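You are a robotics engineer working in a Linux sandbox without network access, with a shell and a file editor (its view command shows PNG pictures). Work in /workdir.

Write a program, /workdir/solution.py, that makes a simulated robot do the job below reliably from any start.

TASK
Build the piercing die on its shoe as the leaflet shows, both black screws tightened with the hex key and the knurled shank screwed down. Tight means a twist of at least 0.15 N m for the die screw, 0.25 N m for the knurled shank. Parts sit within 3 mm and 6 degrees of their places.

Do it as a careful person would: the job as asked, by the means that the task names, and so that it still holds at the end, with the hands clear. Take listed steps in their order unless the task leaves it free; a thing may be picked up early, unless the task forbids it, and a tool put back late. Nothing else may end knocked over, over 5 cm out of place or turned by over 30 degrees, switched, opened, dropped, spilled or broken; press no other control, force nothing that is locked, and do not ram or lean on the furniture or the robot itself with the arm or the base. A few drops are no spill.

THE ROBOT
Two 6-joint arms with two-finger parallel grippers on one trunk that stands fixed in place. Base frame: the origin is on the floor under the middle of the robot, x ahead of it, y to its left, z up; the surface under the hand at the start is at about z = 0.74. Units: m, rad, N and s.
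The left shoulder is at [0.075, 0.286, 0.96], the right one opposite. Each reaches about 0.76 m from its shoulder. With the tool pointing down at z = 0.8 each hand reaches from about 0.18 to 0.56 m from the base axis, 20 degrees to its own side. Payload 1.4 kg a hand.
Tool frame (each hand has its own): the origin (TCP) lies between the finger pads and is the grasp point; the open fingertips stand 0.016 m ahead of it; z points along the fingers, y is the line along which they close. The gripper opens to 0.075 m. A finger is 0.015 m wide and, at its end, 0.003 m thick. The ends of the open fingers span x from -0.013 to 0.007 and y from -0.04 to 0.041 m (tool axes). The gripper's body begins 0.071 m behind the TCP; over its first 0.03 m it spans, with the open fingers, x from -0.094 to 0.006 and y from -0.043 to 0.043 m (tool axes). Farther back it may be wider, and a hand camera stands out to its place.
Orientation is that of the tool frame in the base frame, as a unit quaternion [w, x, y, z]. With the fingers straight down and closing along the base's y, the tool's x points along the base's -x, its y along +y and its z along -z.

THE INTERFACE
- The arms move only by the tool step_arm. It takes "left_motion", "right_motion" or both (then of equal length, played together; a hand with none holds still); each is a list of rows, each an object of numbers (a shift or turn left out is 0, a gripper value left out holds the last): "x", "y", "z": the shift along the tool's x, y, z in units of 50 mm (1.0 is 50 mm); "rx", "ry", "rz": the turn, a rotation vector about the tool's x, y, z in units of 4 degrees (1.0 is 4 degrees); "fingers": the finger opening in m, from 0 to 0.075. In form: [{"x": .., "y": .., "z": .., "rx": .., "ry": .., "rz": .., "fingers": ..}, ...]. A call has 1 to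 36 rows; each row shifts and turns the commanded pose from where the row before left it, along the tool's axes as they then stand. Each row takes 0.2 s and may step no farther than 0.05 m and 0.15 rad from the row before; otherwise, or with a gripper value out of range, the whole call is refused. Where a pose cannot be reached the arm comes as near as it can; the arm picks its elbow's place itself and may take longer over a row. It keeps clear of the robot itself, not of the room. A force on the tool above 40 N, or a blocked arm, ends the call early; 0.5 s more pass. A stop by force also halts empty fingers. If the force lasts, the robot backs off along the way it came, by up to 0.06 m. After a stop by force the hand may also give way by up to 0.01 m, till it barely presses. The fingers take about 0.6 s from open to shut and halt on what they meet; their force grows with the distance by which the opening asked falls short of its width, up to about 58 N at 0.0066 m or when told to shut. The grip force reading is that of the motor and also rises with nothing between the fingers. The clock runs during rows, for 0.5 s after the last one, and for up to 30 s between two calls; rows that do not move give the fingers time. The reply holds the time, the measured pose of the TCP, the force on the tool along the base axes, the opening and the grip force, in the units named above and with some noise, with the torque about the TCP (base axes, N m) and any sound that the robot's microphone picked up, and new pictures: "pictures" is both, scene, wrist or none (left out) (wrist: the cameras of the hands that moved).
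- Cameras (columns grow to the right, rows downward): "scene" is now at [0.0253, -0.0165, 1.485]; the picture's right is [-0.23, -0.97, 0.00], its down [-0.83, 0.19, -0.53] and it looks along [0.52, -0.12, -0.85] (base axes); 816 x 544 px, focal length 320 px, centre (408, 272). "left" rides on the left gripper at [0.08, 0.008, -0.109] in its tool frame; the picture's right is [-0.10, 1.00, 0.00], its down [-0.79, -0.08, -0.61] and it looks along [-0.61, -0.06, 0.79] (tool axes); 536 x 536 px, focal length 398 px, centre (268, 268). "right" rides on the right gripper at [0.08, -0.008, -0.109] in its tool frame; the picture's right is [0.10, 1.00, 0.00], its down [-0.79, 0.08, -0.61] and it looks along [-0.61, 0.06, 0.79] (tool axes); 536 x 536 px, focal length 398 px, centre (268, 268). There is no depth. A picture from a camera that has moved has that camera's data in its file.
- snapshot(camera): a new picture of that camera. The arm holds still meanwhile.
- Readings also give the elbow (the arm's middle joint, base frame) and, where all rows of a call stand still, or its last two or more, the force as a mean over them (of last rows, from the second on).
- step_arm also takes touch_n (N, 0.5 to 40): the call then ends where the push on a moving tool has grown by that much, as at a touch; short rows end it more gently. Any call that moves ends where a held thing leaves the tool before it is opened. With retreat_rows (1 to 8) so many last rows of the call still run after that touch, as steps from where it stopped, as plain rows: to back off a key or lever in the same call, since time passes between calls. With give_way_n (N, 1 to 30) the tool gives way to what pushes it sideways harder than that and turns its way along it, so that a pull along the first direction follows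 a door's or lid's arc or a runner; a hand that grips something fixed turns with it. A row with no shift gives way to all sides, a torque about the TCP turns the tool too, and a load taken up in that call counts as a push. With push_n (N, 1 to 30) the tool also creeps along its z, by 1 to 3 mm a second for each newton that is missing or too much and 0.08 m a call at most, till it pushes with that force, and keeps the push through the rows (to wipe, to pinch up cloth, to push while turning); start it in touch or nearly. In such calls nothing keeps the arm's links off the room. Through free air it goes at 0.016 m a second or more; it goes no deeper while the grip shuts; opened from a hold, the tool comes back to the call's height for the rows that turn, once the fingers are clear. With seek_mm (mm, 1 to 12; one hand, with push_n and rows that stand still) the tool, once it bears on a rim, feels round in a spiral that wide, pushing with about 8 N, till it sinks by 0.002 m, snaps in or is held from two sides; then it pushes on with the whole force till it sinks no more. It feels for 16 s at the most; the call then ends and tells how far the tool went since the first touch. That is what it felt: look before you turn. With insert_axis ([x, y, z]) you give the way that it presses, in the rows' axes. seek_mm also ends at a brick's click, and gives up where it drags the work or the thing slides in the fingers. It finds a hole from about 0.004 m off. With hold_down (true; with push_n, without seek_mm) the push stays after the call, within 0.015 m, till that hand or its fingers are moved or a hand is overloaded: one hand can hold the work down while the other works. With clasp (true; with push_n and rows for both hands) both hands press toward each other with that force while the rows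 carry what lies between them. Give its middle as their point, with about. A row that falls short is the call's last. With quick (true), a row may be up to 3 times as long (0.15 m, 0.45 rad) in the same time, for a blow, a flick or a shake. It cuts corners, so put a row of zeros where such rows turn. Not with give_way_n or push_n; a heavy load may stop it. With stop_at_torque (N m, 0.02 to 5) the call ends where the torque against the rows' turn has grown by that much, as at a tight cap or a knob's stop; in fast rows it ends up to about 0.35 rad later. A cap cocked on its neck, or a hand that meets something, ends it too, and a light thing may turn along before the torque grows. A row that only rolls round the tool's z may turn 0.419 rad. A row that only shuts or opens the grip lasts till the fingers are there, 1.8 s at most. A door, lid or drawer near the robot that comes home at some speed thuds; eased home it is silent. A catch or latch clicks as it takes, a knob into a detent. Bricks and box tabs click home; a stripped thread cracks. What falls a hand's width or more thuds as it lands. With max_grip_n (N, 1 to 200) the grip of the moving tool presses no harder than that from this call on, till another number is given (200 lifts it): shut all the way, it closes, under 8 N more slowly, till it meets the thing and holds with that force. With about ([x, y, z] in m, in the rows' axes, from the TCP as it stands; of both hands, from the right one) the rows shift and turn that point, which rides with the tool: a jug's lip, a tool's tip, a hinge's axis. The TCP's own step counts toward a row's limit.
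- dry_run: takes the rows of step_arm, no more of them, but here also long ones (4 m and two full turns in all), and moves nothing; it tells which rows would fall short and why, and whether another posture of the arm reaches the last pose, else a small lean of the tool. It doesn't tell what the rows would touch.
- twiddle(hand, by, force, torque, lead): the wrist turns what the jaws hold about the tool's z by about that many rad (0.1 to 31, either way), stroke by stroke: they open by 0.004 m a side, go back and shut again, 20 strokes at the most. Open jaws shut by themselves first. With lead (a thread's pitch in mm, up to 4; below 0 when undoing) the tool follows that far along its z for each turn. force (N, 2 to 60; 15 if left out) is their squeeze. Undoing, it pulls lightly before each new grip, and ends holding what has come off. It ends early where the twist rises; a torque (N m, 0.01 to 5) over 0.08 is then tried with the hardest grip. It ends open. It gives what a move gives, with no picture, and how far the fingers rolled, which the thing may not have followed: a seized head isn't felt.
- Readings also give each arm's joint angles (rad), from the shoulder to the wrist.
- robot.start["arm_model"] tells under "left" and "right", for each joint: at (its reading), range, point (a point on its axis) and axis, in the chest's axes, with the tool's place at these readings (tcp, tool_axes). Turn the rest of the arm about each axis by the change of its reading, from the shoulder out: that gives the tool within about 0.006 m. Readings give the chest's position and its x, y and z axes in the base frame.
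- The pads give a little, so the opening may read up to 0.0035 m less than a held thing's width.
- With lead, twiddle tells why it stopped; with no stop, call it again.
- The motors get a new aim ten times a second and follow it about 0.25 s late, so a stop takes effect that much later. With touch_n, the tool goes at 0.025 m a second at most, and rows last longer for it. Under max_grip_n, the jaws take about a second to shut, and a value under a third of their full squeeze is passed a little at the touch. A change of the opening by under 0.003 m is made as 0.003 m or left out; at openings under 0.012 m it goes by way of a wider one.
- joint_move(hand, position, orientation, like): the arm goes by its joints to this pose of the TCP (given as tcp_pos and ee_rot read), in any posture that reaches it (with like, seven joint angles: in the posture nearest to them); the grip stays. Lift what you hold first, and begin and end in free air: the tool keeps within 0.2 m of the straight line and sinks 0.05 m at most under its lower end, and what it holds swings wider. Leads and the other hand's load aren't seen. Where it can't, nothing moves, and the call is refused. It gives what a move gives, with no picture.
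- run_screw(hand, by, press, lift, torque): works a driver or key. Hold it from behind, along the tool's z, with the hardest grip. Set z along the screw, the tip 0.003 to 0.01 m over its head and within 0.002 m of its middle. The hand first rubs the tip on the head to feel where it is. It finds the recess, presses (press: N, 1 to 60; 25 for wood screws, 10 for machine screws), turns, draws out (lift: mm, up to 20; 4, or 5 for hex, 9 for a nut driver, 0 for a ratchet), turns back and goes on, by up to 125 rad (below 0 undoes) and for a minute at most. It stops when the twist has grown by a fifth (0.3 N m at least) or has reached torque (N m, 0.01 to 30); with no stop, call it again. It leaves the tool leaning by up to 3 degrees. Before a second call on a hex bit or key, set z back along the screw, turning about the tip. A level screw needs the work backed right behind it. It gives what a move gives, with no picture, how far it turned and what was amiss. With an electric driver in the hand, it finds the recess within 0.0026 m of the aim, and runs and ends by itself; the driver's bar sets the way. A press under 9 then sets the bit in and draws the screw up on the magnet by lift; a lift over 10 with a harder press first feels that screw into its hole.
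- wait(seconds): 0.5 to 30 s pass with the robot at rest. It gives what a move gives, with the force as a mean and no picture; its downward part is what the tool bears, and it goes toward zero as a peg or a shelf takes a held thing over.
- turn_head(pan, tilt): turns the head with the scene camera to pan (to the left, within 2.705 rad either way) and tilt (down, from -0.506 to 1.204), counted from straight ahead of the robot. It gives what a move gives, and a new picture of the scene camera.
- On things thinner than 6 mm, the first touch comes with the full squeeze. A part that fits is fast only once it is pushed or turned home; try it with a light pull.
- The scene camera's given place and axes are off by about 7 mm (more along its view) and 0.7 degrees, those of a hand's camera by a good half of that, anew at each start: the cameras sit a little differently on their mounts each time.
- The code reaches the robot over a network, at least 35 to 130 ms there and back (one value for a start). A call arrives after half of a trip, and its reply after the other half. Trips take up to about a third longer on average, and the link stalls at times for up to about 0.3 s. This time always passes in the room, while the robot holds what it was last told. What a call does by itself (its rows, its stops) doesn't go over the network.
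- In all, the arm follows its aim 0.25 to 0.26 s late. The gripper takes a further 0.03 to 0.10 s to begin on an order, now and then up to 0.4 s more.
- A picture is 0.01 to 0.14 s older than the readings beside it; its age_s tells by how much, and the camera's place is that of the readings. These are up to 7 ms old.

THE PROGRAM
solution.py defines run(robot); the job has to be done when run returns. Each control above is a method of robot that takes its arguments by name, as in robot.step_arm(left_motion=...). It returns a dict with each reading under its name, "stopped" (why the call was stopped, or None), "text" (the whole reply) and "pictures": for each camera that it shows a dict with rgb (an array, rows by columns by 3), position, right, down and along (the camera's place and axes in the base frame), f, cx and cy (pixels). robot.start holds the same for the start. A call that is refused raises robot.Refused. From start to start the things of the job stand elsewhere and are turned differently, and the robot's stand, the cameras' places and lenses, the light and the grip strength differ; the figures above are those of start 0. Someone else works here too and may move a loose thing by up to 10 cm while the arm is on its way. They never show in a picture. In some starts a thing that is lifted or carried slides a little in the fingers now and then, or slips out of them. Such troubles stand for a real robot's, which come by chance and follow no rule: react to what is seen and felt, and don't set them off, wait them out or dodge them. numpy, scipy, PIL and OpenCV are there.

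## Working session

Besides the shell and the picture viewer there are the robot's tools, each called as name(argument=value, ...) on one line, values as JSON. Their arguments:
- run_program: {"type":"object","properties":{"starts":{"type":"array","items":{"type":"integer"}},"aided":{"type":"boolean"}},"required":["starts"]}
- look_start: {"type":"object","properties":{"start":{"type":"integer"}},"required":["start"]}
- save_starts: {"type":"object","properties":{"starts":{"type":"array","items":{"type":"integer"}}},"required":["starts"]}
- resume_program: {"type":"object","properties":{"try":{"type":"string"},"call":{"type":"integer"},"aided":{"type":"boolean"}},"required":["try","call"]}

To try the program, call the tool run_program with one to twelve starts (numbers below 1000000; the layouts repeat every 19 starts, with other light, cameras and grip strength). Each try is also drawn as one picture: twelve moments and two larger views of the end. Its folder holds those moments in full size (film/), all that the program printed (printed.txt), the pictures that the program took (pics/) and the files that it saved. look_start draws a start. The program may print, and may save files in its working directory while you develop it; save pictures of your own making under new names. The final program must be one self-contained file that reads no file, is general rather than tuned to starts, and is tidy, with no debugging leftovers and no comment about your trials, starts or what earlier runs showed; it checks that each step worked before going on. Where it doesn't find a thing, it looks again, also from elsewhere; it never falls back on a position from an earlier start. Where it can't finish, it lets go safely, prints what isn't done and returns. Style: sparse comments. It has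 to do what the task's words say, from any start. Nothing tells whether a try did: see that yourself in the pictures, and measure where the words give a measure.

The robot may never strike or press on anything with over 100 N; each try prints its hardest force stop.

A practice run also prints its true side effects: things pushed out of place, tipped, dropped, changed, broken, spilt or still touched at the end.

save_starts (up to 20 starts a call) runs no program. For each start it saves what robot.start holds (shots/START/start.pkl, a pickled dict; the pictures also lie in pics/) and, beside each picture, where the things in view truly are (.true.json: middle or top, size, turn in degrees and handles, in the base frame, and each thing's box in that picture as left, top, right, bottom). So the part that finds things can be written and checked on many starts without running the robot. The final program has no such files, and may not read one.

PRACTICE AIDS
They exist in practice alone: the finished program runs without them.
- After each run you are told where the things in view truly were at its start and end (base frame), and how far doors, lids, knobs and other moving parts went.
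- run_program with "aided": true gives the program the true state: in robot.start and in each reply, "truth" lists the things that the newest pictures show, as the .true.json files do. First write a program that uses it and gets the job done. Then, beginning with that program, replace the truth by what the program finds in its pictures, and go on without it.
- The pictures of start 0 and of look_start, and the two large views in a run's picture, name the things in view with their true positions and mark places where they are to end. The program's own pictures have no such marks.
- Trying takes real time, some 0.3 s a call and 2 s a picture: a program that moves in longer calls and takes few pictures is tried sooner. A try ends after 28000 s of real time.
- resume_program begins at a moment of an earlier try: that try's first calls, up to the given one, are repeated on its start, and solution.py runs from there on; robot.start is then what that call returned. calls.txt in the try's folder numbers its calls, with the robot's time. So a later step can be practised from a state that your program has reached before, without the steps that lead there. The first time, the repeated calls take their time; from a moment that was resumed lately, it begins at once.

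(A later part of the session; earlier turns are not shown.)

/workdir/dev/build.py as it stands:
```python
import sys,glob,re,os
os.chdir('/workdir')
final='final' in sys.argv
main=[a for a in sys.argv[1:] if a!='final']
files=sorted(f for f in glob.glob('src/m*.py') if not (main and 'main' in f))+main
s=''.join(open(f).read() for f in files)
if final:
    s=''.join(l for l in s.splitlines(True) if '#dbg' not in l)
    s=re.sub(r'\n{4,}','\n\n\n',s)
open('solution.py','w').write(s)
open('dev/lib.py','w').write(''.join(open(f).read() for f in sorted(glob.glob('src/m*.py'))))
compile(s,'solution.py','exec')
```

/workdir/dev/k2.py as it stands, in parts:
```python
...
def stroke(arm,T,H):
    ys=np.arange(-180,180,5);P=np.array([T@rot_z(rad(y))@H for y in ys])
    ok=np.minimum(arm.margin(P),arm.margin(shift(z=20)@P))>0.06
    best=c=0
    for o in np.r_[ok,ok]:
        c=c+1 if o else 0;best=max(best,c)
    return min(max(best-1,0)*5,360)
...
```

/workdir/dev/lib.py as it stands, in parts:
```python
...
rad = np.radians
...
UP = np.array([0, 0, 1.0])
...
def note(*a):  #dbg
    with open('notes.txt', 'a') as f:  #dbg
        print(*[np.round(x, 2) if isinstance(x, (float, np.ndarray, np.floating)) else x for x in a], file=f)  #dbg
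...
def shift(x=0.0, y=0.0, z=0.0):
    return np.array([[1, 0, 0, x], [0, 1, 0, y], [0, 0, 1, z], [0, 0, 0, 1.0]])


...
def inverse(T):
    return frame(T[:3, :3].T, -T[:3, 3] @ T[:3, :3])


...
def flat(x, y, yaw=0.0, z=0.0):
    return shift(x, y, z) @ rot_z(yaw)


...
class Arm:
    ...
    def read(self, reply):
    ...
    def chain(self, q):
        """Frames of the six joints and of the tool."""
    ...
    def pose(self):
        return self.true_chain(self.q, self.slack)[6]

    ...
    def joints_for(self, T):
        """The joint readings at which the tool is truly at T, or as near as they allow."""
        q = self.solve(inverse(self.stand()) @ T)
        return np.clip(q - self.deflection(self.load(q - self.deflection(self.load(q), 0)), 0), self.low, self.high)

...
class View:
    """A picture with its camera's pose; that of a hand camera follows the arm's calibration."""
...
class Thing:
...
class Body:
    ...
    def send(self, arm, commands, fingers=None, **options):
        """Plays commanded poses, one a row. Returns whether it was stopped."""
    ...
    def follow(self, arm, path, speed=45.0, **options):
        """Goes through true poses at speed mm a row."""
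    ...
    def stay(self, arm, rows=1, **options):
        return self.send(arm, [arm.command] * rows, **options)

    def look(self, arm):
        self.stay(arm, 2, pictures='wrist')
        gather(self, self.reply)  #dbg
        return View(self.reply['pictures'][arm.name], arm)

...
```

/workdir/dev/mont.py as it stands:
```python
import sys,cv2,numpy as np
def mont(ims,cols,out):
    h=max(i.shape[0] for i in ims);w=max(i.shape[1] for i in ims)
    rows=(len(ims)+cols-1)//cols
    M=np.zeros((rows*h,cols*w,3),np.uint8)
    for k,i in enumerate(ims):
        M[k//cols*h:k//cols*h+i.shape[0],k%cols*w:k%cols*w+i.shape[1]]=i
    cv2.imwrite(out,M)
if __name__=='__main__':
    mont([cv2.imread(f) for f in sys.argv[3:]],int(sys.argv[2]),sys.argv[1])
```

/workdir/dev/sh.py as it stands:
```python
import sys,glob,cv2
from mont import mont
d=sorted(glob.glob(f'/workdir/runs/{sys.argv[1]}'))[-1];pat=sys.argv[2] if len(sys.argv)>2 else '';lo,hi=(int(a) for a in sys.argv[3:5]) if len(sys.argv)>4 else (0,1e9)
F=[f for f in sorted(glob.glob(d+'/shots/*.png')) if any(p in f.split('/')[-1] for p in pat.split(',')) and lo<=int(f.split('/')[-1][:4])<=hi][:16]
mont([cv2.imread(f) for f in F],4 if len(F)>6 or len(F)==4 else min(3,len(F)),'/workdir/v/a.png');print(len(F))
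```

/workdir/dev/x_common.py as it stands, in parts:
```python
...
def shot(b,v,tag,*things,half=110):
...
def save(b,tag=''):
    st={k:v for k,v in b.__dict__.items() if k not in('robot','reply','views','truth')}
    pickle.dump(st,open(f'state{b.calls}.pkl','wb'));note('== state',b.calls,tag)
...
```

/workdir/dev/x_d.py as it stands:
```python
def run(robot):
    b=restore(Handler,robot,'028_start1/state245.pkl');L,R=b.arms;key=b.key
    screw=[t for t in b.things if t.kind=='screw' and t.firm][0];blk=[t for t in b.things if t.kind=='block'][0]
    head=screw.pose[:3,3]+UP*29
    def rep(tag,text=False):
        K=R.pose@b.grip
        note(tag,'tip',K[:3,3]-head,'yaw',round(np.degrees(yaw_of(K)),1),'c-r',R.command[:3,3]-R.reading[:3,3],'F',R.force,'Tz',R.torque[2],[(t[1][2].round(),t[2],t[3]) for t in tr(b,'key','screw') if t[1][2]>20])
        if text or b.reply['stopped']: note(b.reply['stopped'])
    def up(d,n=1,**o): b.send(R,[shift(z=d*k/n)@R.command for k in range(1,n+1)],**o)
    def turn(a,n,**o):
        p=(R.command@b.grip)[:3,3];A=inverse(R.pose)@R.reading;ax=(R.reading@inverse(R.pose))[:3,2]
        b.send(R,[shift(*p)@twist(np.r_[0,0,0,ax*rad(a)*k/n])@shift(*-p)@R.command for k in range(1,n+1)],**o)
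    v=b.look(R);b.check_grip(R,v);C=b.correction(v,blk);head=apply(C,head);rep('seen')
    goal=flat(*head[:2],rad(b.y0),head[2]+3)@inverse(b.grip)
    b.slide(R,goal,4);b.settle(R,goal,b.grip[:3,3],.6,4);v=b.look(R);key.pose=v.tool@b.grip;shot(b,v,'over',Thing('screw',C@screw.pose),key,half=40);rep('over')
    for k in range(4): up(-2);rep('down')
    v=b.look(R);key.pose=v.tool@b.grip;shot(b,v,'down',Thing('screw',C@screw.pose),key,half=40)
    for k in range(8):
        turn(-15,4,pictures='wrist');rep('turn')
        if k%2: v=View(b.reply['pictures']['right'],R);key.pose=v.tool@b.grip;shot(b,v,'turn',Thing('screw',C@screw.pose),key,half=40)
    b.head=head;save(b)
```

resume_program(try="028_start1", call=245, aided=true)

```text
start 1: the program ran to its end; ended at 500 s after 20 calls; force stops 0; side effects: die key is still touched; picture: runs/030_start1/film.png
truly, at the start (base frame, m): guide pillar middle [0.493, 0.22, 0.801], turned -90.0 degrees; dowel pin middle [0.571, 0.049, 0.757], turned -74.0 degrees; die button middle [0.655, 0.178, 0.752], turned 39.0 degrees; die spring middle [0.592, -0.161, 0.765], turned 62.0 degrees; punch middle [0.355, -0.022, 0.764], turned 161.0 degrees; guide pillar middle [0.493, 0.17, 0.801], turned -90.0 degrees; dowel pin middle [0.605, 0.137, 0.757], turned 37.0 degrees; die button middle [0.375, 0.023, 0.752], turned -173.0 degrees; die spring middle [0.535, -0.288, 0.765], turned 70.0 degrees; guide bush middle [0.48, -0.378, 0.753], turned -77.0 degrees; punch middle [0.273, -0.118, 0.764], turned -120.0 degrees; die block middle [0.356, -0.33, 0.748], turned 153.0 degrees; punch plate middle [0.361, -0.175, 0.749], turned 80.0 degrees; die screw middle [0.599, -0.094, 0.745], turned 7.0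 degrees; die screw middle [0.57, 0.097, 0.745], turned -115.0 degrees; knurled shank middle [0.651, 0.09, 0.759], turned 116.0 degrees
truly, at the end (base frame, m): guide pillar middle [0.493, 0.22, 0.801], turned -90.0 degrees; dowel pin middle [0.476, -0.087, 0.762], turned -90.0 degrees; die button middle [0.458, -0.122, 0.778], turned 22.0 degrees; die spring middle [0.592, -0.161, 0.765], turned 62.0 degrees; guide bush middle [0.35, -0.593, 0.753], turned 149.0 degrees; punch middle [0.355, -0.022, 0.764], turned 161.0 degrees; guide pillar middle [0.493, 0.17, 0.801], turned -90.0 degrees; dowel pin middle [0.44, -0.133, 0.762], turned -23.0 degrees; die button middle [0.458, -0.098, 0.778], turned -39.0 degrees; die spring middle [0.535, -0.288, 0.765], turned 70.0 degrees; guide bush middle [0.48, -0.378, 0.753], turned -77.0 degrees; punch middle [0.273, -0.118, 0.764], turned -120.0 degrees; die block middle [0.458, -0.11, 0.773], turned -90.0 degrees; punch plate middle [0.361, -0.175, 0.749], turned 80.0 degrees; die screw middle [0.44, -0.087, 0.779], turned 59.0 degrees; die screw middle [0.57, 0.097, 0.745], turned -115.0 degrees
```

```bash
cd /workdir && cat runs/030_start1/notes.txt | sed 's/np.float64//g';python dev/sh.py 030_start1 over,down,turn
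```

```text
  in hand 0.69 102 [0.95 0.18 1.7  0.69 0.28 0.31] 17.2
  host block 0.9 68 [ 2.64 -0.4   0.19  0.08  0.02 -0.06]
seen tip [-2.76 -4.01  4.75] yaw 89.2 c-r [ 2.42 -0.94  3.16] F [ 2.2  0.7 -0.8] Tz -0.03 [((39.0), 153.0, 0), ((119.0), 89.0, 1)]
   miss [2.95 0.59 0.38]
   miss [-0.91 -0.86  0.55]
   miss [-0.37  0.03  1.22]
   miss [-0.57  0.12  1.12]
over tip [ 0.33 -0.13  2.18] yaw 89.9 c-r [ 0.67 -0.56  3.08] F [ 0.1  0.  -1.1] Tz -0.03 [((39.0), 153.0, 0), ((116.0), 90.0, 1)]
down tip [-1.26 -0.66  1.03] yaw 89.9 c-r [ 1.87 -0.36  2.28] F [ 2.8  2.  -0.8] Tz -0.07 [((39.0), 153.0, 0), ((115.0), 90.0, 1)]
down tip [-1.66 -0.99 -0.94] yaw 89.9 c-r [ 2.17 -0.26  2.28] F [ 2.6  1.3 -0.3] Tz -0.01 [((39.0), 153.0, 0), ((113.0), 90.0, 1)]
down tip [-1.5  -1.02 -1.46] yaw 89.9 c-r [1.97 0.24 0.78] F [4.1 2.2 4.7] Tz -0.03 [((39.0), 153.0, 0), ((113.0), 90.0, 1)]
down tip [-1.65 -0.87 -1.76] yaw 89.9 c-r [ 2.27 -0.16 -0.92] F [3.4 0.2 7.3] Tz -0.01 [((39.0), 153.0, 0), ((113.0), 90.0, 0)]
turn tip [-1.76  0.53 -2.09] yaw 75.3 c-r [ 1.88 -1.11 -1.36] F [ 3.2 -0.7  8.3] Tz 0.05 [((39.0), 138.0, 0), ((113.0), 76.0, 0)]
turn tip [-0.77  0.79 -2.28] yaw 60.6 c-r [ 1.32 -1.22 -1.9 ] F [ 2.2 -0.9  7.6] Tz 0.04 [((39.0), 124.0, 0), ((113.0), 61.0, 0)]
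turn tip [-0.44  1.27 -2.29] yaw 45.8 c-r [ 1.46 -1.81 -2.43] F [ 2.5 -0.5  7.8] Tz 0.07 [((39.0), 110.0, 0), ((113.0), 46.0, 1)]
turn tip [ 0.81  1.07 -2.53] yaw 30.9 c-r [ 0.36 -1.79 -2.45] F [2.3 0.4 8.7] Tz 0.06 [((39.0), 96.0, 0), ((113.0), 31.0, 1)]
turn tip [ 1.31  0.2  -2.36] yaw 15.7 c-r [ 0.26 -1.4  -2.66] F [-3.7 -3.2  3.4] Tz 0.05 [((39.0), 81.0, 0)]
turn tip [ 2.4  -0.93 -3.57] yaw 1.0 c-r [-0.09 -0.5  -1.25] F [-3.2 -3.3  3. ] Tz 0.02 [((39.0), 68.0, 0)]
turn tip [ 2.07 -1.76 -3.08] yaw -14.3 c-r [ 0.02 -0.16 -1.23] F [-3.2 -4.4  1.3] Tz 0.02 [((39.0), 59.0, 0)]
turn tip [ 1.97 -1.93 -4.34] yaw -29.3 c-r [0.09 0.17 0.7 ] F [-3.8 -4.8 -2. ] Tz 0.08 [((39.0), 59.0, 0)]
== state 265 
6
```

View /workdir/v/a.png

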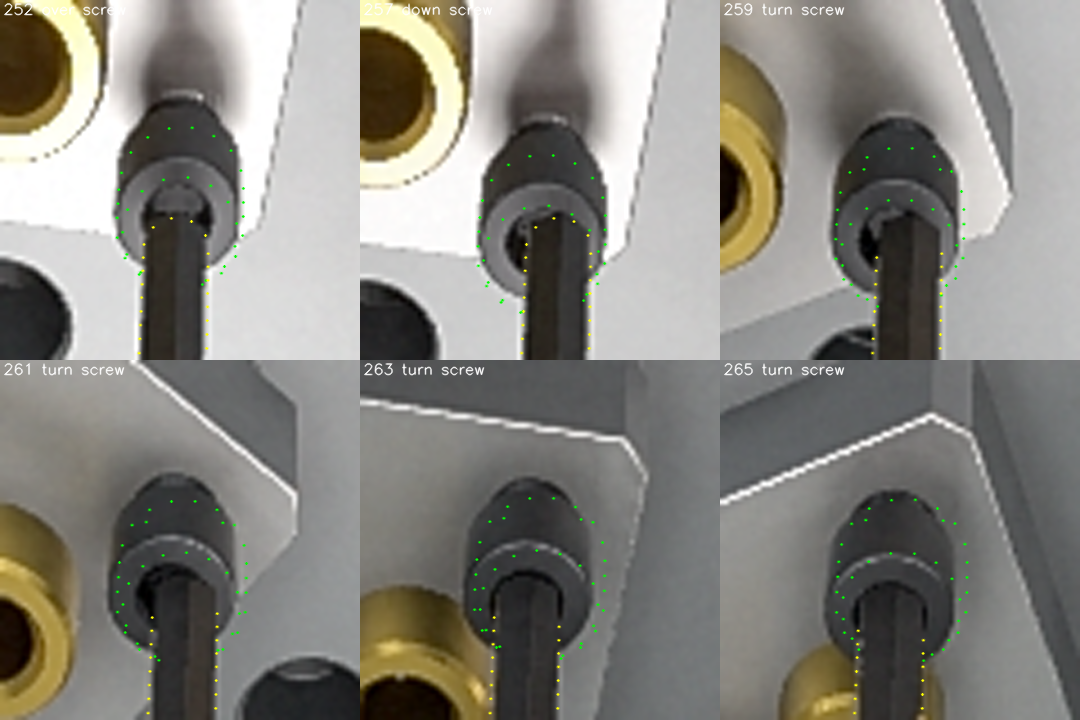

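```bash
cd /workdir && python - <<'E'
s=open('dev/x_d.py').read()
s=s[:s.index("    v=b.look(R);b.check_grip")].replace('028_start1/state245','030_start1/state265').replace("head=screw.pose[:3,3]+UP*29","head=b.head")
open('dev/x_d0.py','w').write(s)
open('dev/x_d.py','w').write(s+'''    def pic(tag):
        v=View(b.reply['pictures']['right'],R);key.pose=v.tool@b.grip;shot(b,v,tag,Thing('screw',shift(*head-UP*29)),key,half=40)
    for k in range(3): up(-2,pictures='wrist');rep('down')
    pic('down')
    for k in range(4): turn(-8,2,pictures='wrist');rep('turn')
    pic('turn')
    for k in range(5): turn(6,2,pictures='wrist');rep('back')
    pic('back')
    for k in range(5): turn(-6,2,pictures='wrist');rep('turn')
    for k in range(6): up(2.5,pictures='wrist');rep('up')
    pic('up')
    save(b)
''')
E
python dev/build.py dev/x_common.py dev/x_d.py
```

```text
(no output)
```

resume_program(try="030_start1", call=265, aided=true)

```text
start 1: the program ran to its end; ended at 521 s after 23 calls; force stops 0; side effects: die key is still touched; picture: runs/031_start1/film.png
truly, at the start (base frame, m): guide pillar middle [0.493, 0.22, 0.801], turned -90.0 degrees; dowel pin middle [0.571, 0.049, 0.757], turned -74.0 degrees; die button middle [0.655, 0.178, 0.752], turned 39.0 degrees; die spring middle [0.592, -0.161, 0.765], turned 62.0 degrees; punch middle [0.355, -0.022, 0.764], turned 161.0 degrees; guide pillar middle [0.493, 0.17, 0.801], turned -90.0 degrees; dowel pin middle [0.605, 0.137, 0.757], turned 37.0 degrees; die button middle [0.375, 0.023, 0.752], turned -173.0 degrees; die spring middle [0.535, -0.288, 0.765], turned 70.0 degrees; guide bush middle [0.48, -0.378, 0.753], turned -77.0 degrees; punch middle [0.273, -0.118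, 0.764], turned -120.0 degrees; die block middle [0.356, -0.33, 0.748], turned 153.0 degrees; punch plate middle [0.361, -0.175, 0.749], turned 80.0 degrees; die screw middle [0.599, -0.094, 0.745], turned 7.0 degrees; die screw middle [0.57, 0.097, 0.745], turned -115.0 degrees; knurled shank middle [0.651, 0.09, 0.759], turned 116.0 degrees
truly, at the end (base frame, m): guide pillar middle [0.493, 0.22, 0.801], turned -90.0 degrees; dowel pin middle [0.476, -0.087, 0.762], turned -90.0 degrees; die button middle [0.458, -0.122, 0.778], turned 22.0 degrees; die spring middle [0.592, -0.161, 0.765], turned 62.0 degrees; guide bush middle [0.35, -0.593, 0.753], turned 149.0 degrees; punch middle [0.355, -0.022, 0.764], turned 161.0 degrees; guide pillar middle [0.493, 0.17, 0.801], turned -90.0 degrees; dowel pin middle [0.44, -0.133, 0.762], turned -23.0 degrees; die button middle [0.458, -0.098, 0.778], turned -39.0 degrees; die spring middle [0.535, -0.288, 0.765], turned 70.0 degrees; guide bush middle [0.48, -0.378, 0.753], turned -77.0 degrees; punch middle [0.273, -0.118, 0.764], turned -120.0 degrees; die block middle [0.458, -0.11, 0.773], turned -90.0 degrees; punch plate middle [0.361, -0.175, 0.749], turned 80.0 degrees; die screw middle [0.44, -0.087, 0.779], turned 34.0 degrees; die screw middle [0.57, 0.097, 0.745], turned -115.0 degrees
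```

```bash
cd /workdir && cat runs/031_start1/notes.txt | sed 's/np.float64//g';python dev/sh.py 031_start1
```

```text
down tip [ 2.14 -2.21 -5.12] yaw -29.3 c-r [ 0.09  0.17 -0.5 ] F [-1.  -2.2  0.1] Tz 0.06 [((39.0), 59.0, 0)]
down tip [ 2.04 -1.96 -6.64] yaw -29.4 c-r [ 0.29  0.17 -1.  ] F [2.5 0.  5.7] Tz 0.03 [((39.0), 59.0, 0)]
down tip [ 2.11 -2.1  -7.12] yaw -29.4 c-r [ 0.39 -0.03 -2.5 ] F [1.7 1.  8.1] Tz 0.02 [((39.0), 59.0, 0)]
turn tip [ 1.82 -2.59 -7.08] yaw -37.1 c-r [ 0.24  0.28 -2.08] F [-3.3 -3.6  2.2] Tz 0.02 [((39.0), 51.0, 0), ((108.0), -37.0, 1)]
turn tip [ 1.72 -2.83 -7.18] yaw -45.2 c-r [ 0.65  0.87 -1.56] F [-4.5 -4.1  3.8] Tz 0.03 [((39.0), 43.0, 0)]
turn tip [ 1.44 -3.34 -7.04] yaw -53.1 c-r [ 1.52  1.21 -1.24] F [-2.7 -3.1  2.1] Tz 0.03 [((39.0), 36.0, 0)]
turn tip [ 0.85 -3.61 -6.68] yaw -61.3 c-r [ 1.65  1.11 -1.02] F [-1.7 -3.2  0.9] Tz 0.06 [((39.0), 29.0, 0)]
back tip [ 1.05 -3.23 -6.85] yaw -56.0 c-r [ 1.32  1.51 -1.24] F [3.8 2.8 7.1] Tz -0.04 [((39.0), 34.0, 0)]
back tip [ 1.33 -3.29 -7.1 ] yaw -50.1 c-r [ 1.13  1.49 -1.35] F [-4.3 -3.7  2.2] Tz -0.05 [((39.0), 40.0, 0)]
back tip [ 1.78 -3.12 -6.82] yaw -43.9 c-r [ 0.37  1.04 -1.97] F [2.4 1.8 6.9] Tz -0.03 [((39.0), 46.0, 0)]
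back tip [ 2.15 -3.57 -6.92] yaw -38.2 c-r [ 0.34  1.06 -2.18] F [1.8 2.3 6.3] Tz -0.03 [((39.0), 52.0, 0), ((108.0), -38.0, 2)]
back tip [ 2.26 -3.62 -6.96] yaw -32.0 c-r [ 0.56  1.07 -2.5 ] F [1.9 0.6 8. ] Tz -0.06 [((39.0), 58.0, 0), ((108.0), -32.0, 2)]
turn tip [ 1.74 -2.73 -7.32] yaw -36.9 c-r [ 0.65  0.66 -1.88] F [-3.3 -2.4  3.8] Tz 0.04 [((39.0), 53.0, 0), ((108.0), -36.0, 2)]
turn tip [ 1.77 -2.78 -6.85] yaw -43.3 c-r [ 0.57  0.33 -1.97] F [2.9 1.2 6.7] Tz 0.1 [((39.0), 47.0, 0)]
turn tip [ 1.55 -3.32 -7.02] yaw -49.2 c-r [ 0.93  0.87 -1.45] F [-4.5 -4.9  2.5] Tz 0.07 [((39.0), 41.0, 0)]
turn tip [ 1.56 -3.67 -6.67] yaw -55.3 c-r [ 1.02  1.29 -1.43] F [-2.1 -3.7  1.9] Tz 0.02 [((39.0), 38.0, 0)]
turn tip [ 1.05 -3.77 -6.55] yaw -61.4 c-r [ 1.15  1.19 -1.12] F [-4. -5.  1.] Tz 0.05 [((39.0), 34.0, 0)]
up tip [ 0.9  -3.41 -5.94] yaw -61.5 c-r [1.15 0.99 0.78] F [-3.4 -5.1 -1.1] Tz 0.04 [((39.0), 34.0, 0)]
up tip [ 0.92 -3.43 -3.42] yaw -61.6 c-r [1.05 0.79 0.78] F [-2.8 -5.1 -2.1] Tz 0.05 [((39.0), 34.0, 0)]
up tip [ 1.04 -3.21 -2.25] yaw -61.5 c-r [0.95 0.89 2.08] F [-2.  -3.3 -2.3] Tz 0.03 [((39.0), 34.0, 0)]
up tip [ 0.52 -0.11 -0.24] yaw -61.7 c-r [ 1.45 -1.21  2.48] F [ 1.5  0.6 -1.2] Tz 0.02 [((39.0), 34.0, 0)]
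up tip [1.77 0.94 2.63] yaw -61.7 c-r [ 0.35 -2.11  2.08] F [-0.5 -1.4 -2.1] Tz 0.05 [((39.0), 34.0, 0)]
up tip [1.09 1.44 5.33] yaw -61.7 c-r [ 1.05 -2.61  1.88] F [-1.1 -2.6 -2.1] Tz 0.03 [((39.0), 34.0, 0)]
== state 288 
4
```

View /workdir/v/a.png

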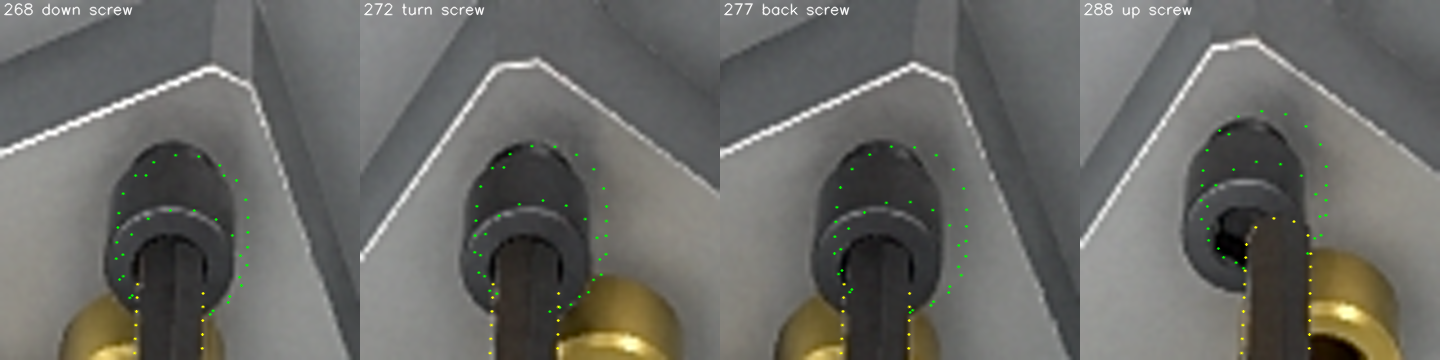

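```bash
cd /workdir
python - <<'E'
s=open('dev/x_d0.py').read().replace('030_start1/state265','031_start1/state288')
open('dev/x_d.py','w').write(s+'''    def pic(tag):
        v=View(b.reply['pictures']['right'],R);key.pose=v.tool@b.grip;shot(b,v,tag,Thing('screw',shift(*head-UP*29)),key,half=40)
    def tip(): return (R.pose@b.grip)[:3,3]
    def K(xy,yaw,z): return flat(*xy,rad(yaw),z)@inverse(b.grip)
    yaw=-61.5;top=head[2]-2.3;centre=head[:2].copy();y0=58.5
    for n in range(16):
        b.follow(R,[K(centre,y,top+8) for y in np.linspace(yaw,y0,12)],30)
        xy=centre.copy()
        for z in (5,3,1):
            xy+=.7*(centre-tip()[:2]);b.follow(R,[K(xy,y0,top+z-1)],pictures='wrist' if z==1 else 'none')
        pic('over');rep(f'{n} over')
        yaw=y0
        b.follow(R,[K(xy,y0,top-4)])
        for k in range(5):
            note('   depth',top-tip()[2])
            if top-tip()[2]>2.2: break
            a=np.linspace(0,2*np.pi,13)[1:];r=1.5+.5*k;z=tip()[2]-3.5
            b.send(R,[R.chain(R.joints_for(K(xy+r*np.array([np.cos(t),np.sin(t)]),yaw-12*t/6.28,z)))[6] for t in a]+[R.chain(R.joints_for(K(xy,yaw-12,z)))[6]]);yaw-=12
        b.follow(R,[K(xy,yaw,top-8)]);rep('  in')
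        if top-tip()[2]>3.5 and yaw==y0: centre=.5*(centre+tip()[:2])
        stopped=False
        for y1 in (y0-60,y0-120):
            if y1>=yaw: continue
            xy+=.7*(tip()[:2]-xy)
            stopped=b.follow(R,[K(xy,y,top-8) for y in np.linspace(yaw,y1,16)[1:]],23,stop_at_torque=.3,pictures='wrist');yaw=y1;rep('  turn')
            if stopped: break
        if stopped: note(b.reply['text']);break
        top-=1.25/3
        b.follow(R,[K(xy,yaw,top+8)],5)
    save(b)
''')
E
python dev/build.py dev/x_common.py dev/x_d.py
```

```text
(no output)
```

resume_program(try="031_start1", call=288, aided=true)

```text
start 1: the program ran to its end; ended at 906 s after 168 calls; force stops 0; side effects: die key is still touched; picture: runs/032_start1/film.png
truly, at the start (base frame, m): guide pillar middle [0.493, 0.22, 0.801], turned -90.0 degrees; dowel pin middle [0.571, 0.049, 0.757], turned -74.0 degrees; die button middle [0.655, 0.178, 0.752], turned 39.0 degrees; die spring middle [0.592, -0.161, 0.765], turned 62.0 degrees; punch middle [0.355, -0.022, 0.764], turned 161.0 degrees; guide pillar middle [0.493, 0.17, 0.801], turned -90.0 degrees; dowel pin middle [0.605, 0.137, 0.757], turned 37.0 degrees; die button middle [0.375, 0.023, 0.752], turned -173.0 degrees; die spring middle [0.535, -0.288, 0.765], turned 70.0 degrees; guide bush middle [0.48, -0.378, 0.753], turned -77.0 degrees; punch middle [0.273, -0.118, 0.764], turned -120.0 degrees; die block middle [0.356, -0.33, 0.748], turned 153.0 degrees; punch plate middle [0.361, -0.175, 0.749], turned 80.0 degrees; die screw middle [0.599, -0.094, 0.745], turned 7.0 degrees; die screw middle [0.57, 0.097, 0.745], turned -115.0 degrees; knurled shank middle [0.651, 0.09, 0.759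], turned 116.0 degrees
truly, at the end (base frame, m): guide pillar middle [0.493, 0.22, 0.801], turned -90.0 degrees; dowel pin middle [0.476, -0.087, 0.762], turned -90.0 degrees; die button middle [0.458, -0.122, 0.778], turned 22.0 degrees; die spring middle [0.592, -0.161, 0.765], turned 62.0 degrees; punch middle [0.355, -0.022, 0.764], turned 161.0 degrees; guide pillar middle [0.493, 0.17, 0.801], turned -90.0 degrees; dowel pin middle [0.44, -0.133, 0.762], turned -23.0 degrees; die button middle [0.458, -0.098, 0.778], turned -39.0 degrees; die spring middle [0.535, -0.288, 0.765], turned 70.0 degrees; guide bush middle [0.48, -0.378, 0.753], turned -77.0 degrees; punch middle [0.273, -0.118, 0.764], turned -120.0 degrees; die block middle [0.458, -0.11, 0.773], turned -90.0 degrees; punch plate middle [0.361, -0.175, 0.749], turned 80.0 degrees; die screw middle [0.44, -0.087, 0.774], turned 138.0 degrees; die screw middle [0.57, 0.097, 0.745], turned -115.0 degrees; knurled shank middle [0.651, 0.09, 0.759], turned 116.0 degrees
```

```bash
cd /workdir && cat runs/032_start1/notes.txt | sed 's/np.float64//g' | grep -v -E "^(left|right|chest|head)" | sed 's/c-r.*F/F/' | cut -c1-230;python dev/sh.py 032_start1
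```

```text
0 over tip [ 0.14 -0.34 -2.18] yaw 58.2 F [-4.2 -1.7  0.9] Tz -0.03 [((39.0), 34.0, 0), ((113.0), 59.0, 0)]
   depth 0.77
   depth 1.2
   depth 0.88
   depth 1.78
   depth 5.04
  in tip [ 2.18 -0.76 -8.05] yaw 11.3 F [ 1.8  0.3 10.6] Tz 0.06 [((39.0), -12.0, 0), ((107.0), 12.0, 0)]
  turn tip [ 2.55 -1.7  -7.76] yaw -0.5 F [-3.9 -4.2  7.1] Tz 0.03 [((39.0), -24.0, 0)]
  turn tip [ 1.08 -4.08 -7.47] yaw -60.5 F [-2.7 -4.2  4.1] Tz 0.05 [((39.0), -84.0, 0)]
1 over tip [-1.28 -0.8  -2.62] yaw 58.5 F [-1.2 -0.2  2.1] Tz -0.05 [((39.0), -85.0, 0), ((112.0), 59.0, 1)]
   depth 0.7
   depth 0.95
   depth 1.1
   depth 1.06
   depth 0.88
  in tip [ 2.21  0.59 -4.23] yaw -0.6 F [ 0.4  1.  14.3] Tz 0.06 [((38.0), -142.0, 0), ((112.0), 0.0, 0)]
  turn tip [ 3.29 -3.79 -4.01] yaw -60.6 F [-4.1 -2.6 11.5] Tz 0.05 [((38.0), 158.0, 0)]
2 over tip [-0.86 -0.57 -3.03] yaw 58.6 F [-4.5 -2.2  1.1] Tz -0.06 [((38.0), 158.0, 0), ((112.0), 59.0, 1)]
   depth 0.78
   depth 0.97
   depth 1.13
   depth 0.9
   depth 0.99
  in tip [ 2.17 -0.23 -4.86] yaw -0.7 F [ 0.1 -0.7 13.8] Tz 0.05 [((38.0), 100.0, 0), ((111.0), 0.0, 1)]
  turn tip [ 2.62 -3.57 -4.36] yaw -60.7 F [-3.9 -3.4  9.4] Tz 0.05 [((38.0), 41.0, 0)]
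3 over tip [-1.12 -0.61 -3.62] yaw 58.5 F [-4.1 -0.9  2.3] Tz -0.04 [((38.0), 41.0, 0), ((111.0), 59.0, 1)]
   depth 0.59
   depth 0.95
   depth 0.9
   depth 0.72
   depth 1.18
  in tip [ 2.23  0.4  -5.27] yaw -0.7 F [ 0.2  0.  15.8] Tz 0.04 [((38.0), -17.0, 0), ((111.0), 0.0, 1)]
  turn tip [ 3.69 -3.9  -4.94] yaw -60.6 F [-3.9 -2.  10.9] Tz 0.02 [((37.0), -77.0, 0)]
4 over tip [-0.31 -0.59 -4.04] yaw 58.4 F [-5.2 -1.8  1.4] Tz -0.02 [((37.0), -77.0, 0), ((111.0), 59.0, 1)]
   depth 0.75
   depth 1.05
   depth 1.1
   depth 0.95
   depth 0.76
  in tip [ 3.02  0.26 -5.74] yaw -0.5 F [-0.3  0.5 15.7] Tz 0.01 [((37.0), -134.0, 0), ((111.0), 0.0, 0)]
  turn tip [ 3.18 -4.27 -5.37] yaw -60.3 F [-4.2 -3.1 10.8] Tz 0.07 [((37.0), 166.0, 0)]
5 over tip [-0.27 -0.3  -4.55] yaw 58.5 F [-4.8 -1.7  1.3] Tz -0.03 [((37.0), 166.0, 0), ((110.0), 59.0, 1)]
   depth 0.75
   depth 0.93
   depth 0.78
   depth 0.58
   depth 1.03
  in tip [ 2.95 -0.03 -5.84] yaw -0.6 F [ 0.9 -0.5 13.1] Tz 0.03 [((37.0), 109.0, 0), ((110.0), 0.0, 0)]
  turn tip [ 3.05 -4.24 -5.98] yaw -60.5 F [-3.9 -3.  10.3] Tz 0.04 [((37.0), 49.0, 0)]
6 over tip [-0.36 -0.89 -4.18] yaw 58.6 F [-0.6  0.3  0.7] Tz -0.02 [((37.0), 49.0, 0), ((110.0), 59.0, 1)]
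   depth 0.77
   depth 0.9
   depth 0.77
   depth 0.95
   depth 1.03
  in tip [ 2.11 -0.7  -6.65] yaw -0.4 F [-0.4 -0.6 15.5] Tz 0.05 [((36.0), -8.0, 0), ((110.0), 0.0, 0)]
  turn tip [ 2.92 -4.87 -6.21] yaw -60.4 F [-3.6 -2.7 10.9] Tz 0.07 [((36.0), -68.0, 0)]
7 over tip [-0.51 -0.68 -5.06] yaw 58.6 F [-1.8 -1.5  2.3] Tz -0.03 [((36.0), -68.0, 0), ((110.0), 59.0, 1)]
   depth 0.84
   depth 0.82
   depth 0.63
   depth 0.76
   depth 0.61
  in tip [ 1.93 -0.49 -7.01] yaw -0.5 F [-0.3  0.2 15.7] Tz 0.04 [((36.0), -125.0, 0), ((109.0), 0.0, 1)]
  turn tip [ 2.86 -4.69 -6.56] yaw -60.2 F [-1.   0.  12.2] Tz 0.08 [((36.0), 176.0, 0)]
8 over tip [ 0.78  0.12 -5.17] yaw 58.7 F [-0.6 -0.4  1.2] Tz -0.04 [((36.0), 175.0, 0), ((109.0), 60.0, 1)]
   depth 0.46
   depth 0.69
   depth 0.87
   depth 0.76
   depth 0.93
  in tip [ 3.13 -1.25 -7.65] yaw -0.7 F [-1.1  0.4 15.8] Tz 0.03 [((36.0), 118.0, 0), ((109.0), 0.0, 1)]
  turn tip [ 2.66 -5.61 -7.01] yaw -60.3 F [-2.8 -2.1 10.6] Tz 0.06 [((35.0), 59.0, 0)]
9 over tip [-0.43  0.09 -5.44] yaw 58.9 F [-0.3 -0.1  0.8] Tz 0.0 [((35.0), 59.0, 0), ((109.0), 60.0, 2)]
   depth 0.58
   depth 0.7
   depth 0.95
   depth 0.87
   depth 0.79
  in tip [ 2.12 -0.6  -7.49] yaw -0.3 F [-0.6  0.4 13.2] Tz 0.05 [((35.0), 2.0, 0), ((109.0), 0.0, 1)]
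  turn tip [ 2.67 -4.95 -7.63] yaw -60.3 F [-4.8 -3.3 11.7] Tz 0.04 [((35.0), -57.0, 0)]
10 over tip [-0.37 -0.44 -6.32] yaw 58.8 F [2.4 1.  4.9] Tz -0.03 [((35.0), -57.0, 0), ((108.0), 60.0, 2)]
   depth 0.57
   depth 0.59
   depth 0.65
   depth 0.65
   depth 0.72
  in tip [ 1.95 -1.17 -8.26] yaw -0.5 F [-4.2 -1.5 13. ] Tz 0.02 [((35.0), -114.0, 0), ((108.0), 0.0, 1)]
  turn tip [ 2.38 -5.3  -7.83] yaw -60.3 F [-4.8 -2.3 10.2] Tz 0.05 [((35.0), -173.0, 0)]
11 over tip [ 0.    0.37 -6.03] yaw 59.2 F [ 0.3 -0.4  1.3] Tz 0.0 [((35.0), -173.0, 0), ((109.0), 60.0, 2)]
   depth 0.37
   depth 0.51
   depth 0.56
   depth 0.85
   depth 0.81
  in tip [ 4.45 -0.77 -8.6 ] yaw -0.4 F [-3.2 -2.7 13.4] Tz 0.06 [((34.0), 151.0, 0), ((108.0), 0.0, 0)]
  turn tip [  3.83  -9.08 -11.49] yaw -60.2 F [ 1.5 -0.1  7.6] Tz 0.1 [((34.0), 149.0, 0)]
12 over tip [ 0.   -0.29 -6.55] yaw 59.0 F [ 0.8 -1.2  0.3] Tz 0.04 [((34.0), 149.0, 0), ((108.0), 60.0, 2)]
   depth 0.34
   depth 0.13
   depth 0.38
   depth -0.11
   depth 0.95
  in tip [  7.58  -1.25 -11.91] yaw -0.9 F [3.3 1.1 7.7] Tz 0.02 [((34.0), 149.0, 0), ((103.0), 0.0, 1)]
  stop right stopped in row 6 (right hand): the torque grew by the amount asked; the commanded pose is now the measured one [] [0.4 2.3 2.6]
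  turn tip [  9.01  -7.2  -11.39] yaw -19.2 F [0.4 2.3 2.6] Tz 0.03 [((34.0), 138.0, 0)]
stopped in row 6 (right hand): the torque grew by the amount asked; the commanded pose is now the measured one
time_s: 906.1
stopped in row 6 (right hand): the torque grew by the amount asked; the commanded pose is now the measured one
== state 456 
13
```

View /workdir/v/a.png

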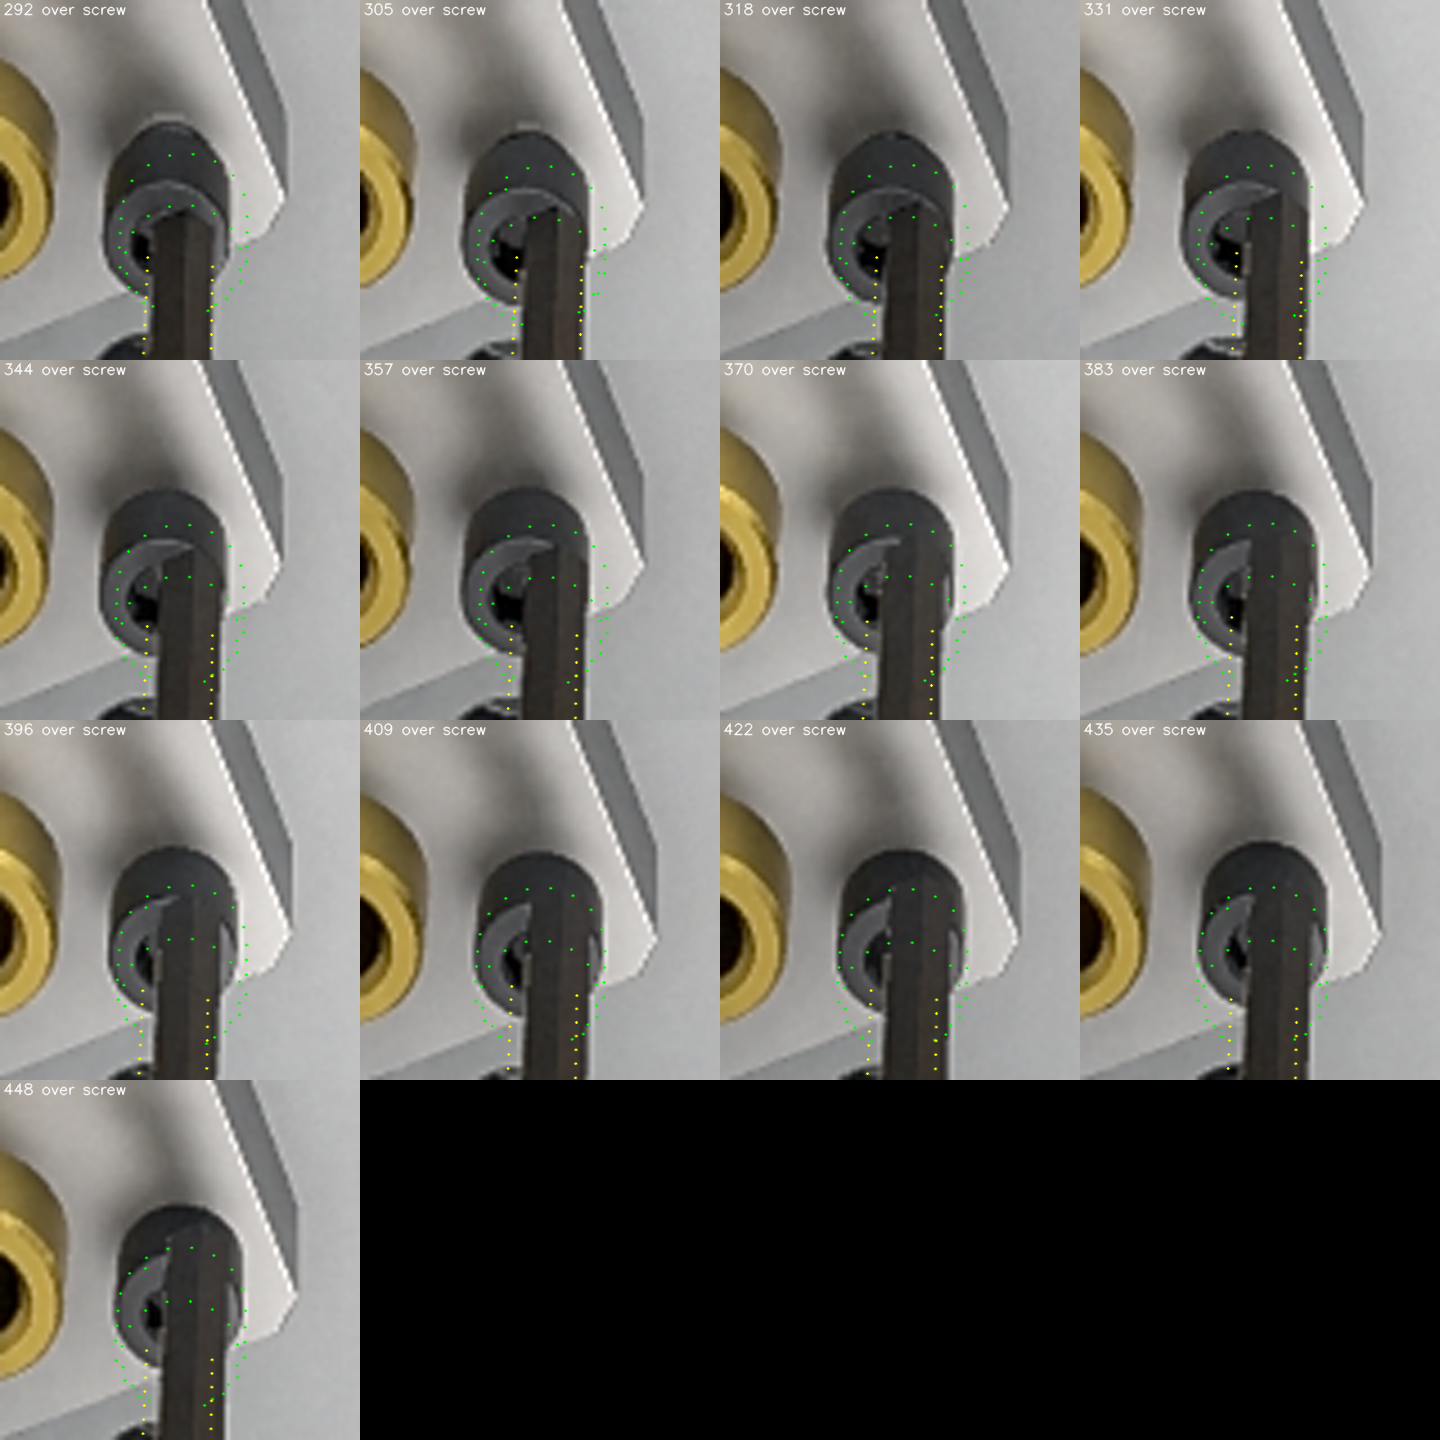

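```bash
cd /workdir
python - <<'E'
s=open('dev/x_d0.py').read().replace('030_start1/state265','032_start1/state456')
open('dev/x_d.py','w').write(s+'''    b.stay(R,1,pictures='wrist');rep('start')
    for tq in (.3,.3,.3,.5,.5,.8,1.2,1.6):
        turn(6,2);up(-2)
        p=(R.command@b.grip)[:3,3];turn(-24,12,stop_at_torque=tq,pictures='wrist');rep(f'tq{tq}');note([(k,v) for k,v in b.reply.items() if 'sound' in k or 'hear' in k],R.width)
    for k in range(6): turn(-2,1,pictures='wrist');rep('pos')
    note(list(b.reply))
''')
E
python dev/build.py dev/x_common.py dev/x_d.py
```

```text
(no output)
```

resume_program(try="032_start1", call=456, aided=true)

```text
start 1: the program ran to its end; ended at 949 s after 31 calls; force stops 0; side effects: die key is still touched; picture: runs/033_start1/film.png
truly, at the start (base frame, m): guide pillar middle [0.493, 0.22, 0.801], turned -90.0 degrees; dowel pin middle [0.571, 0.049, 0.757], turned -74.0 degrees; die button middle [0.655, 0.178, 0.752], turned 39.0 degrees; die spring middle [0.592, -0.161, 0.765], turned 62.0 degrees; punch middle [0.355, -0.022, 0.764], turned 161.0 degrees; guide pillar middle [0.493, 0.17, 0.801], turned -90.0 degrees; dowel pin middle [0.605, 0.137, 0.757], turned 37.0 degrees; die button middle [0.375, 0.023, 0.752], turned -173.0 degrees; die spring middle [0.535, -0.288, 0.765], turned 70.0 degrees; guide bush middle [0.48, -0.378, 0.753], turned -77.0 degrees; punch middle [0.273, -0.118, 0.764], turned -120.0 degrees; die block middle [0.356, -0.33, 0.748], turned 153.0 degrees; punch plate middle [0.361, -0.175, 0.749], turned 80.0 degrees; die screw middle [0.599, -0.094, 0.745], turned 7.0 degrees; die screw middle [0.57, 0.097, 0.745], turned -115.0 degrees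; knurled shank middle [0.651, 0.09, 0.759], turned 116.0 degrees
truly, at the end (base frame, m): guide pillar middle [0.493, 0.22, 0.801], turned -90.0 degrees; dowel pin middle [0.476, -0.087, 0.763], turned -90.0 degrees; die button middle [0.458, -0.123, 0.778], turned 22.0 degrees; die spring middle [0.592, -0.161, 0.765], turned 62.0 degrees; guide bush middle [0.35, -0.593, 0.753], turned 149.0 degrees; punch middle [0.355, -0.022, 0.764], turned 161.0 degrees; guide pillar middle [0.493, 0.17, 0.801], turned -90.0 degrees; dowel pin middle [0.44, -0.133, 0.762], turned -23.0 degrees; die button middle [0.458, -0.098, 0.778], turned -39.0 degrees; punch middle [0.273, -0.118, 0.764], turned -120.0 degrees; die block middle [0.458, -0.11, 0.773], turned -90.0 degrees; punch plate middle [0.361, -0.175, 0.749], turned 80.0 degrees; die screw middle [0.44, -0.087, 0.774], turned 83.0 degrees; die screw middle [0.57, 0.097, 0.745], turned -115.0 degrees; knurled shank middle [0.651, 0.09, 0.759], turned 116.0 degrees; red hex key middle [0.444, -0.087, 0.843], turned -72.0 degrees
```

```bash
cd /workdir && cat runs/033_start1/notes.txt | sed 's/np.float64//g' | grep -v -E "^(stopped)" | sed 's/c-r.*F/F/;s/(right hand.*one//' | cut -c1-400
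```

```text
start tip [  8.72  -7.5  -11.26] yaw -19.2 F [2.  1.7 4.7] Tz 0.02 [((34.0), 138.0, 0)]
  stop right stopped in row 6  [] [2.8 2.6 4.5]
tq0.3 tip [  9.04  -7.52 -11.32] yaw -20.1 F [2.8 2.6 4.5] Tz 0.0 [((34.0), 137.0, 0)]
[] 17.2
  stop right stopped in row 6  [] [2.2 1.9 2.2]
tq0.3 tip [  8.47  -7.1  -11.02] yaw -21.5 F [2.2 1.9 2.2] Tz 0.02 [((34.0), 136.0, 0)]
[] 17.2
  stop right stopped in row 6  [] [1.7 2.8 4.1]
tq0.3 tip [  8.33  -7.51 -11.18] yaw -22.6 F [1.7 2.8 4.1] Tz 0.0 [((34.0), 135.0, 0)]
[] 17.2
  stop right stopped in row 10  [] [2.  0.2 2.4]
tq0.5 tip [  6.07  -8.88 -10.91] yaw -31.9 F [2.  0.2 2.4] Tz 0.21 [((34.0), 127.0, 0)]
[] 17.2
  stop right stopped in row 6  [] [2.9 1.7 2.5]
tq0.5 tip [  5.23  -9.37 -11.03] yaw -33.7 F [2.9 1.7 2.5] Tz 0.05 [((34.0), 125.0, 0)]
[] 17.2
  stop right stopped in row 12  [] [0.6 0.5 1.8]
tq0.8 tip [  2.78 -10.91 -10.48] yaw -47.4 F [0.6 0.5 1.8] Tz 0.17 [((34.0), 112.0, 0)]
[] 17.2
tq1.2 tip [ -1.06 -12.41 -10.5 ] yaw -61.3 F [-7.  -4.8 -0.8] Tz 1.05 [((34.0), 99.0, 0)]
[] 17.6
tq1.6 tip [ -3.92 -11.79 -10.38] yaw -77.0 F [-9.5 -3.7  3. ] Tz 1.25 [((34.0), 85.0, 0)]
[] 17.8
pos tip [ -3.45 -11.81 -10.72] yaw -77.4 F [-16.3  -6.6   0.8] Tz 1.34 [((34.0), 85.0, 0)]
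pos tip [ -2.9  -11.6  -10.32] yaw -77.6 F [-7.1  1.   2.6] Tz 1.36 [((34.0), 85.0, 0)]
pos tip [ -3.5  -11.17 -11.03] yaw -77.9 F [-25.1 -12.5   1.4] Tz 0.97 [((34.0), 84.0, 0)]
pos tip [ -3.19 -10.37 -10.95] yaw -77.9 F [-22.   -9.3  -2.2] Tz 1.3 [((34.0), 84.0, 0)]
pos tip [ -2.64 -10.61 -10.74] yaw -77.6 F [-14.2  -4.9   3.8] Tz 1.21 [((34.0), 83.0, 0)]
pos tip [ -2.56 -10.38 -10.91] yaw -77.6 F [-23.6 -10.7   1.3] Tz 1.16 [((34.0), 83.0, 0)]
['stopped', 'text', 'time_s', 'left_tcp_pos', 'left_ee_rot', 'left_contact_force', 'left_ft_torque', 'left_gripper_width', 'left_grasp_force', 'left_joint angles', 'left_elbow', 'right_tcp_pos', 'right_ee_rot', 'right_contact_force', 'right_ft_torque', 'right_gripper_width', 'right_grasp_force', 'right_joint angles', 'right_elbow', "right joints allow a turn about the tool's z of", 'chest position
```

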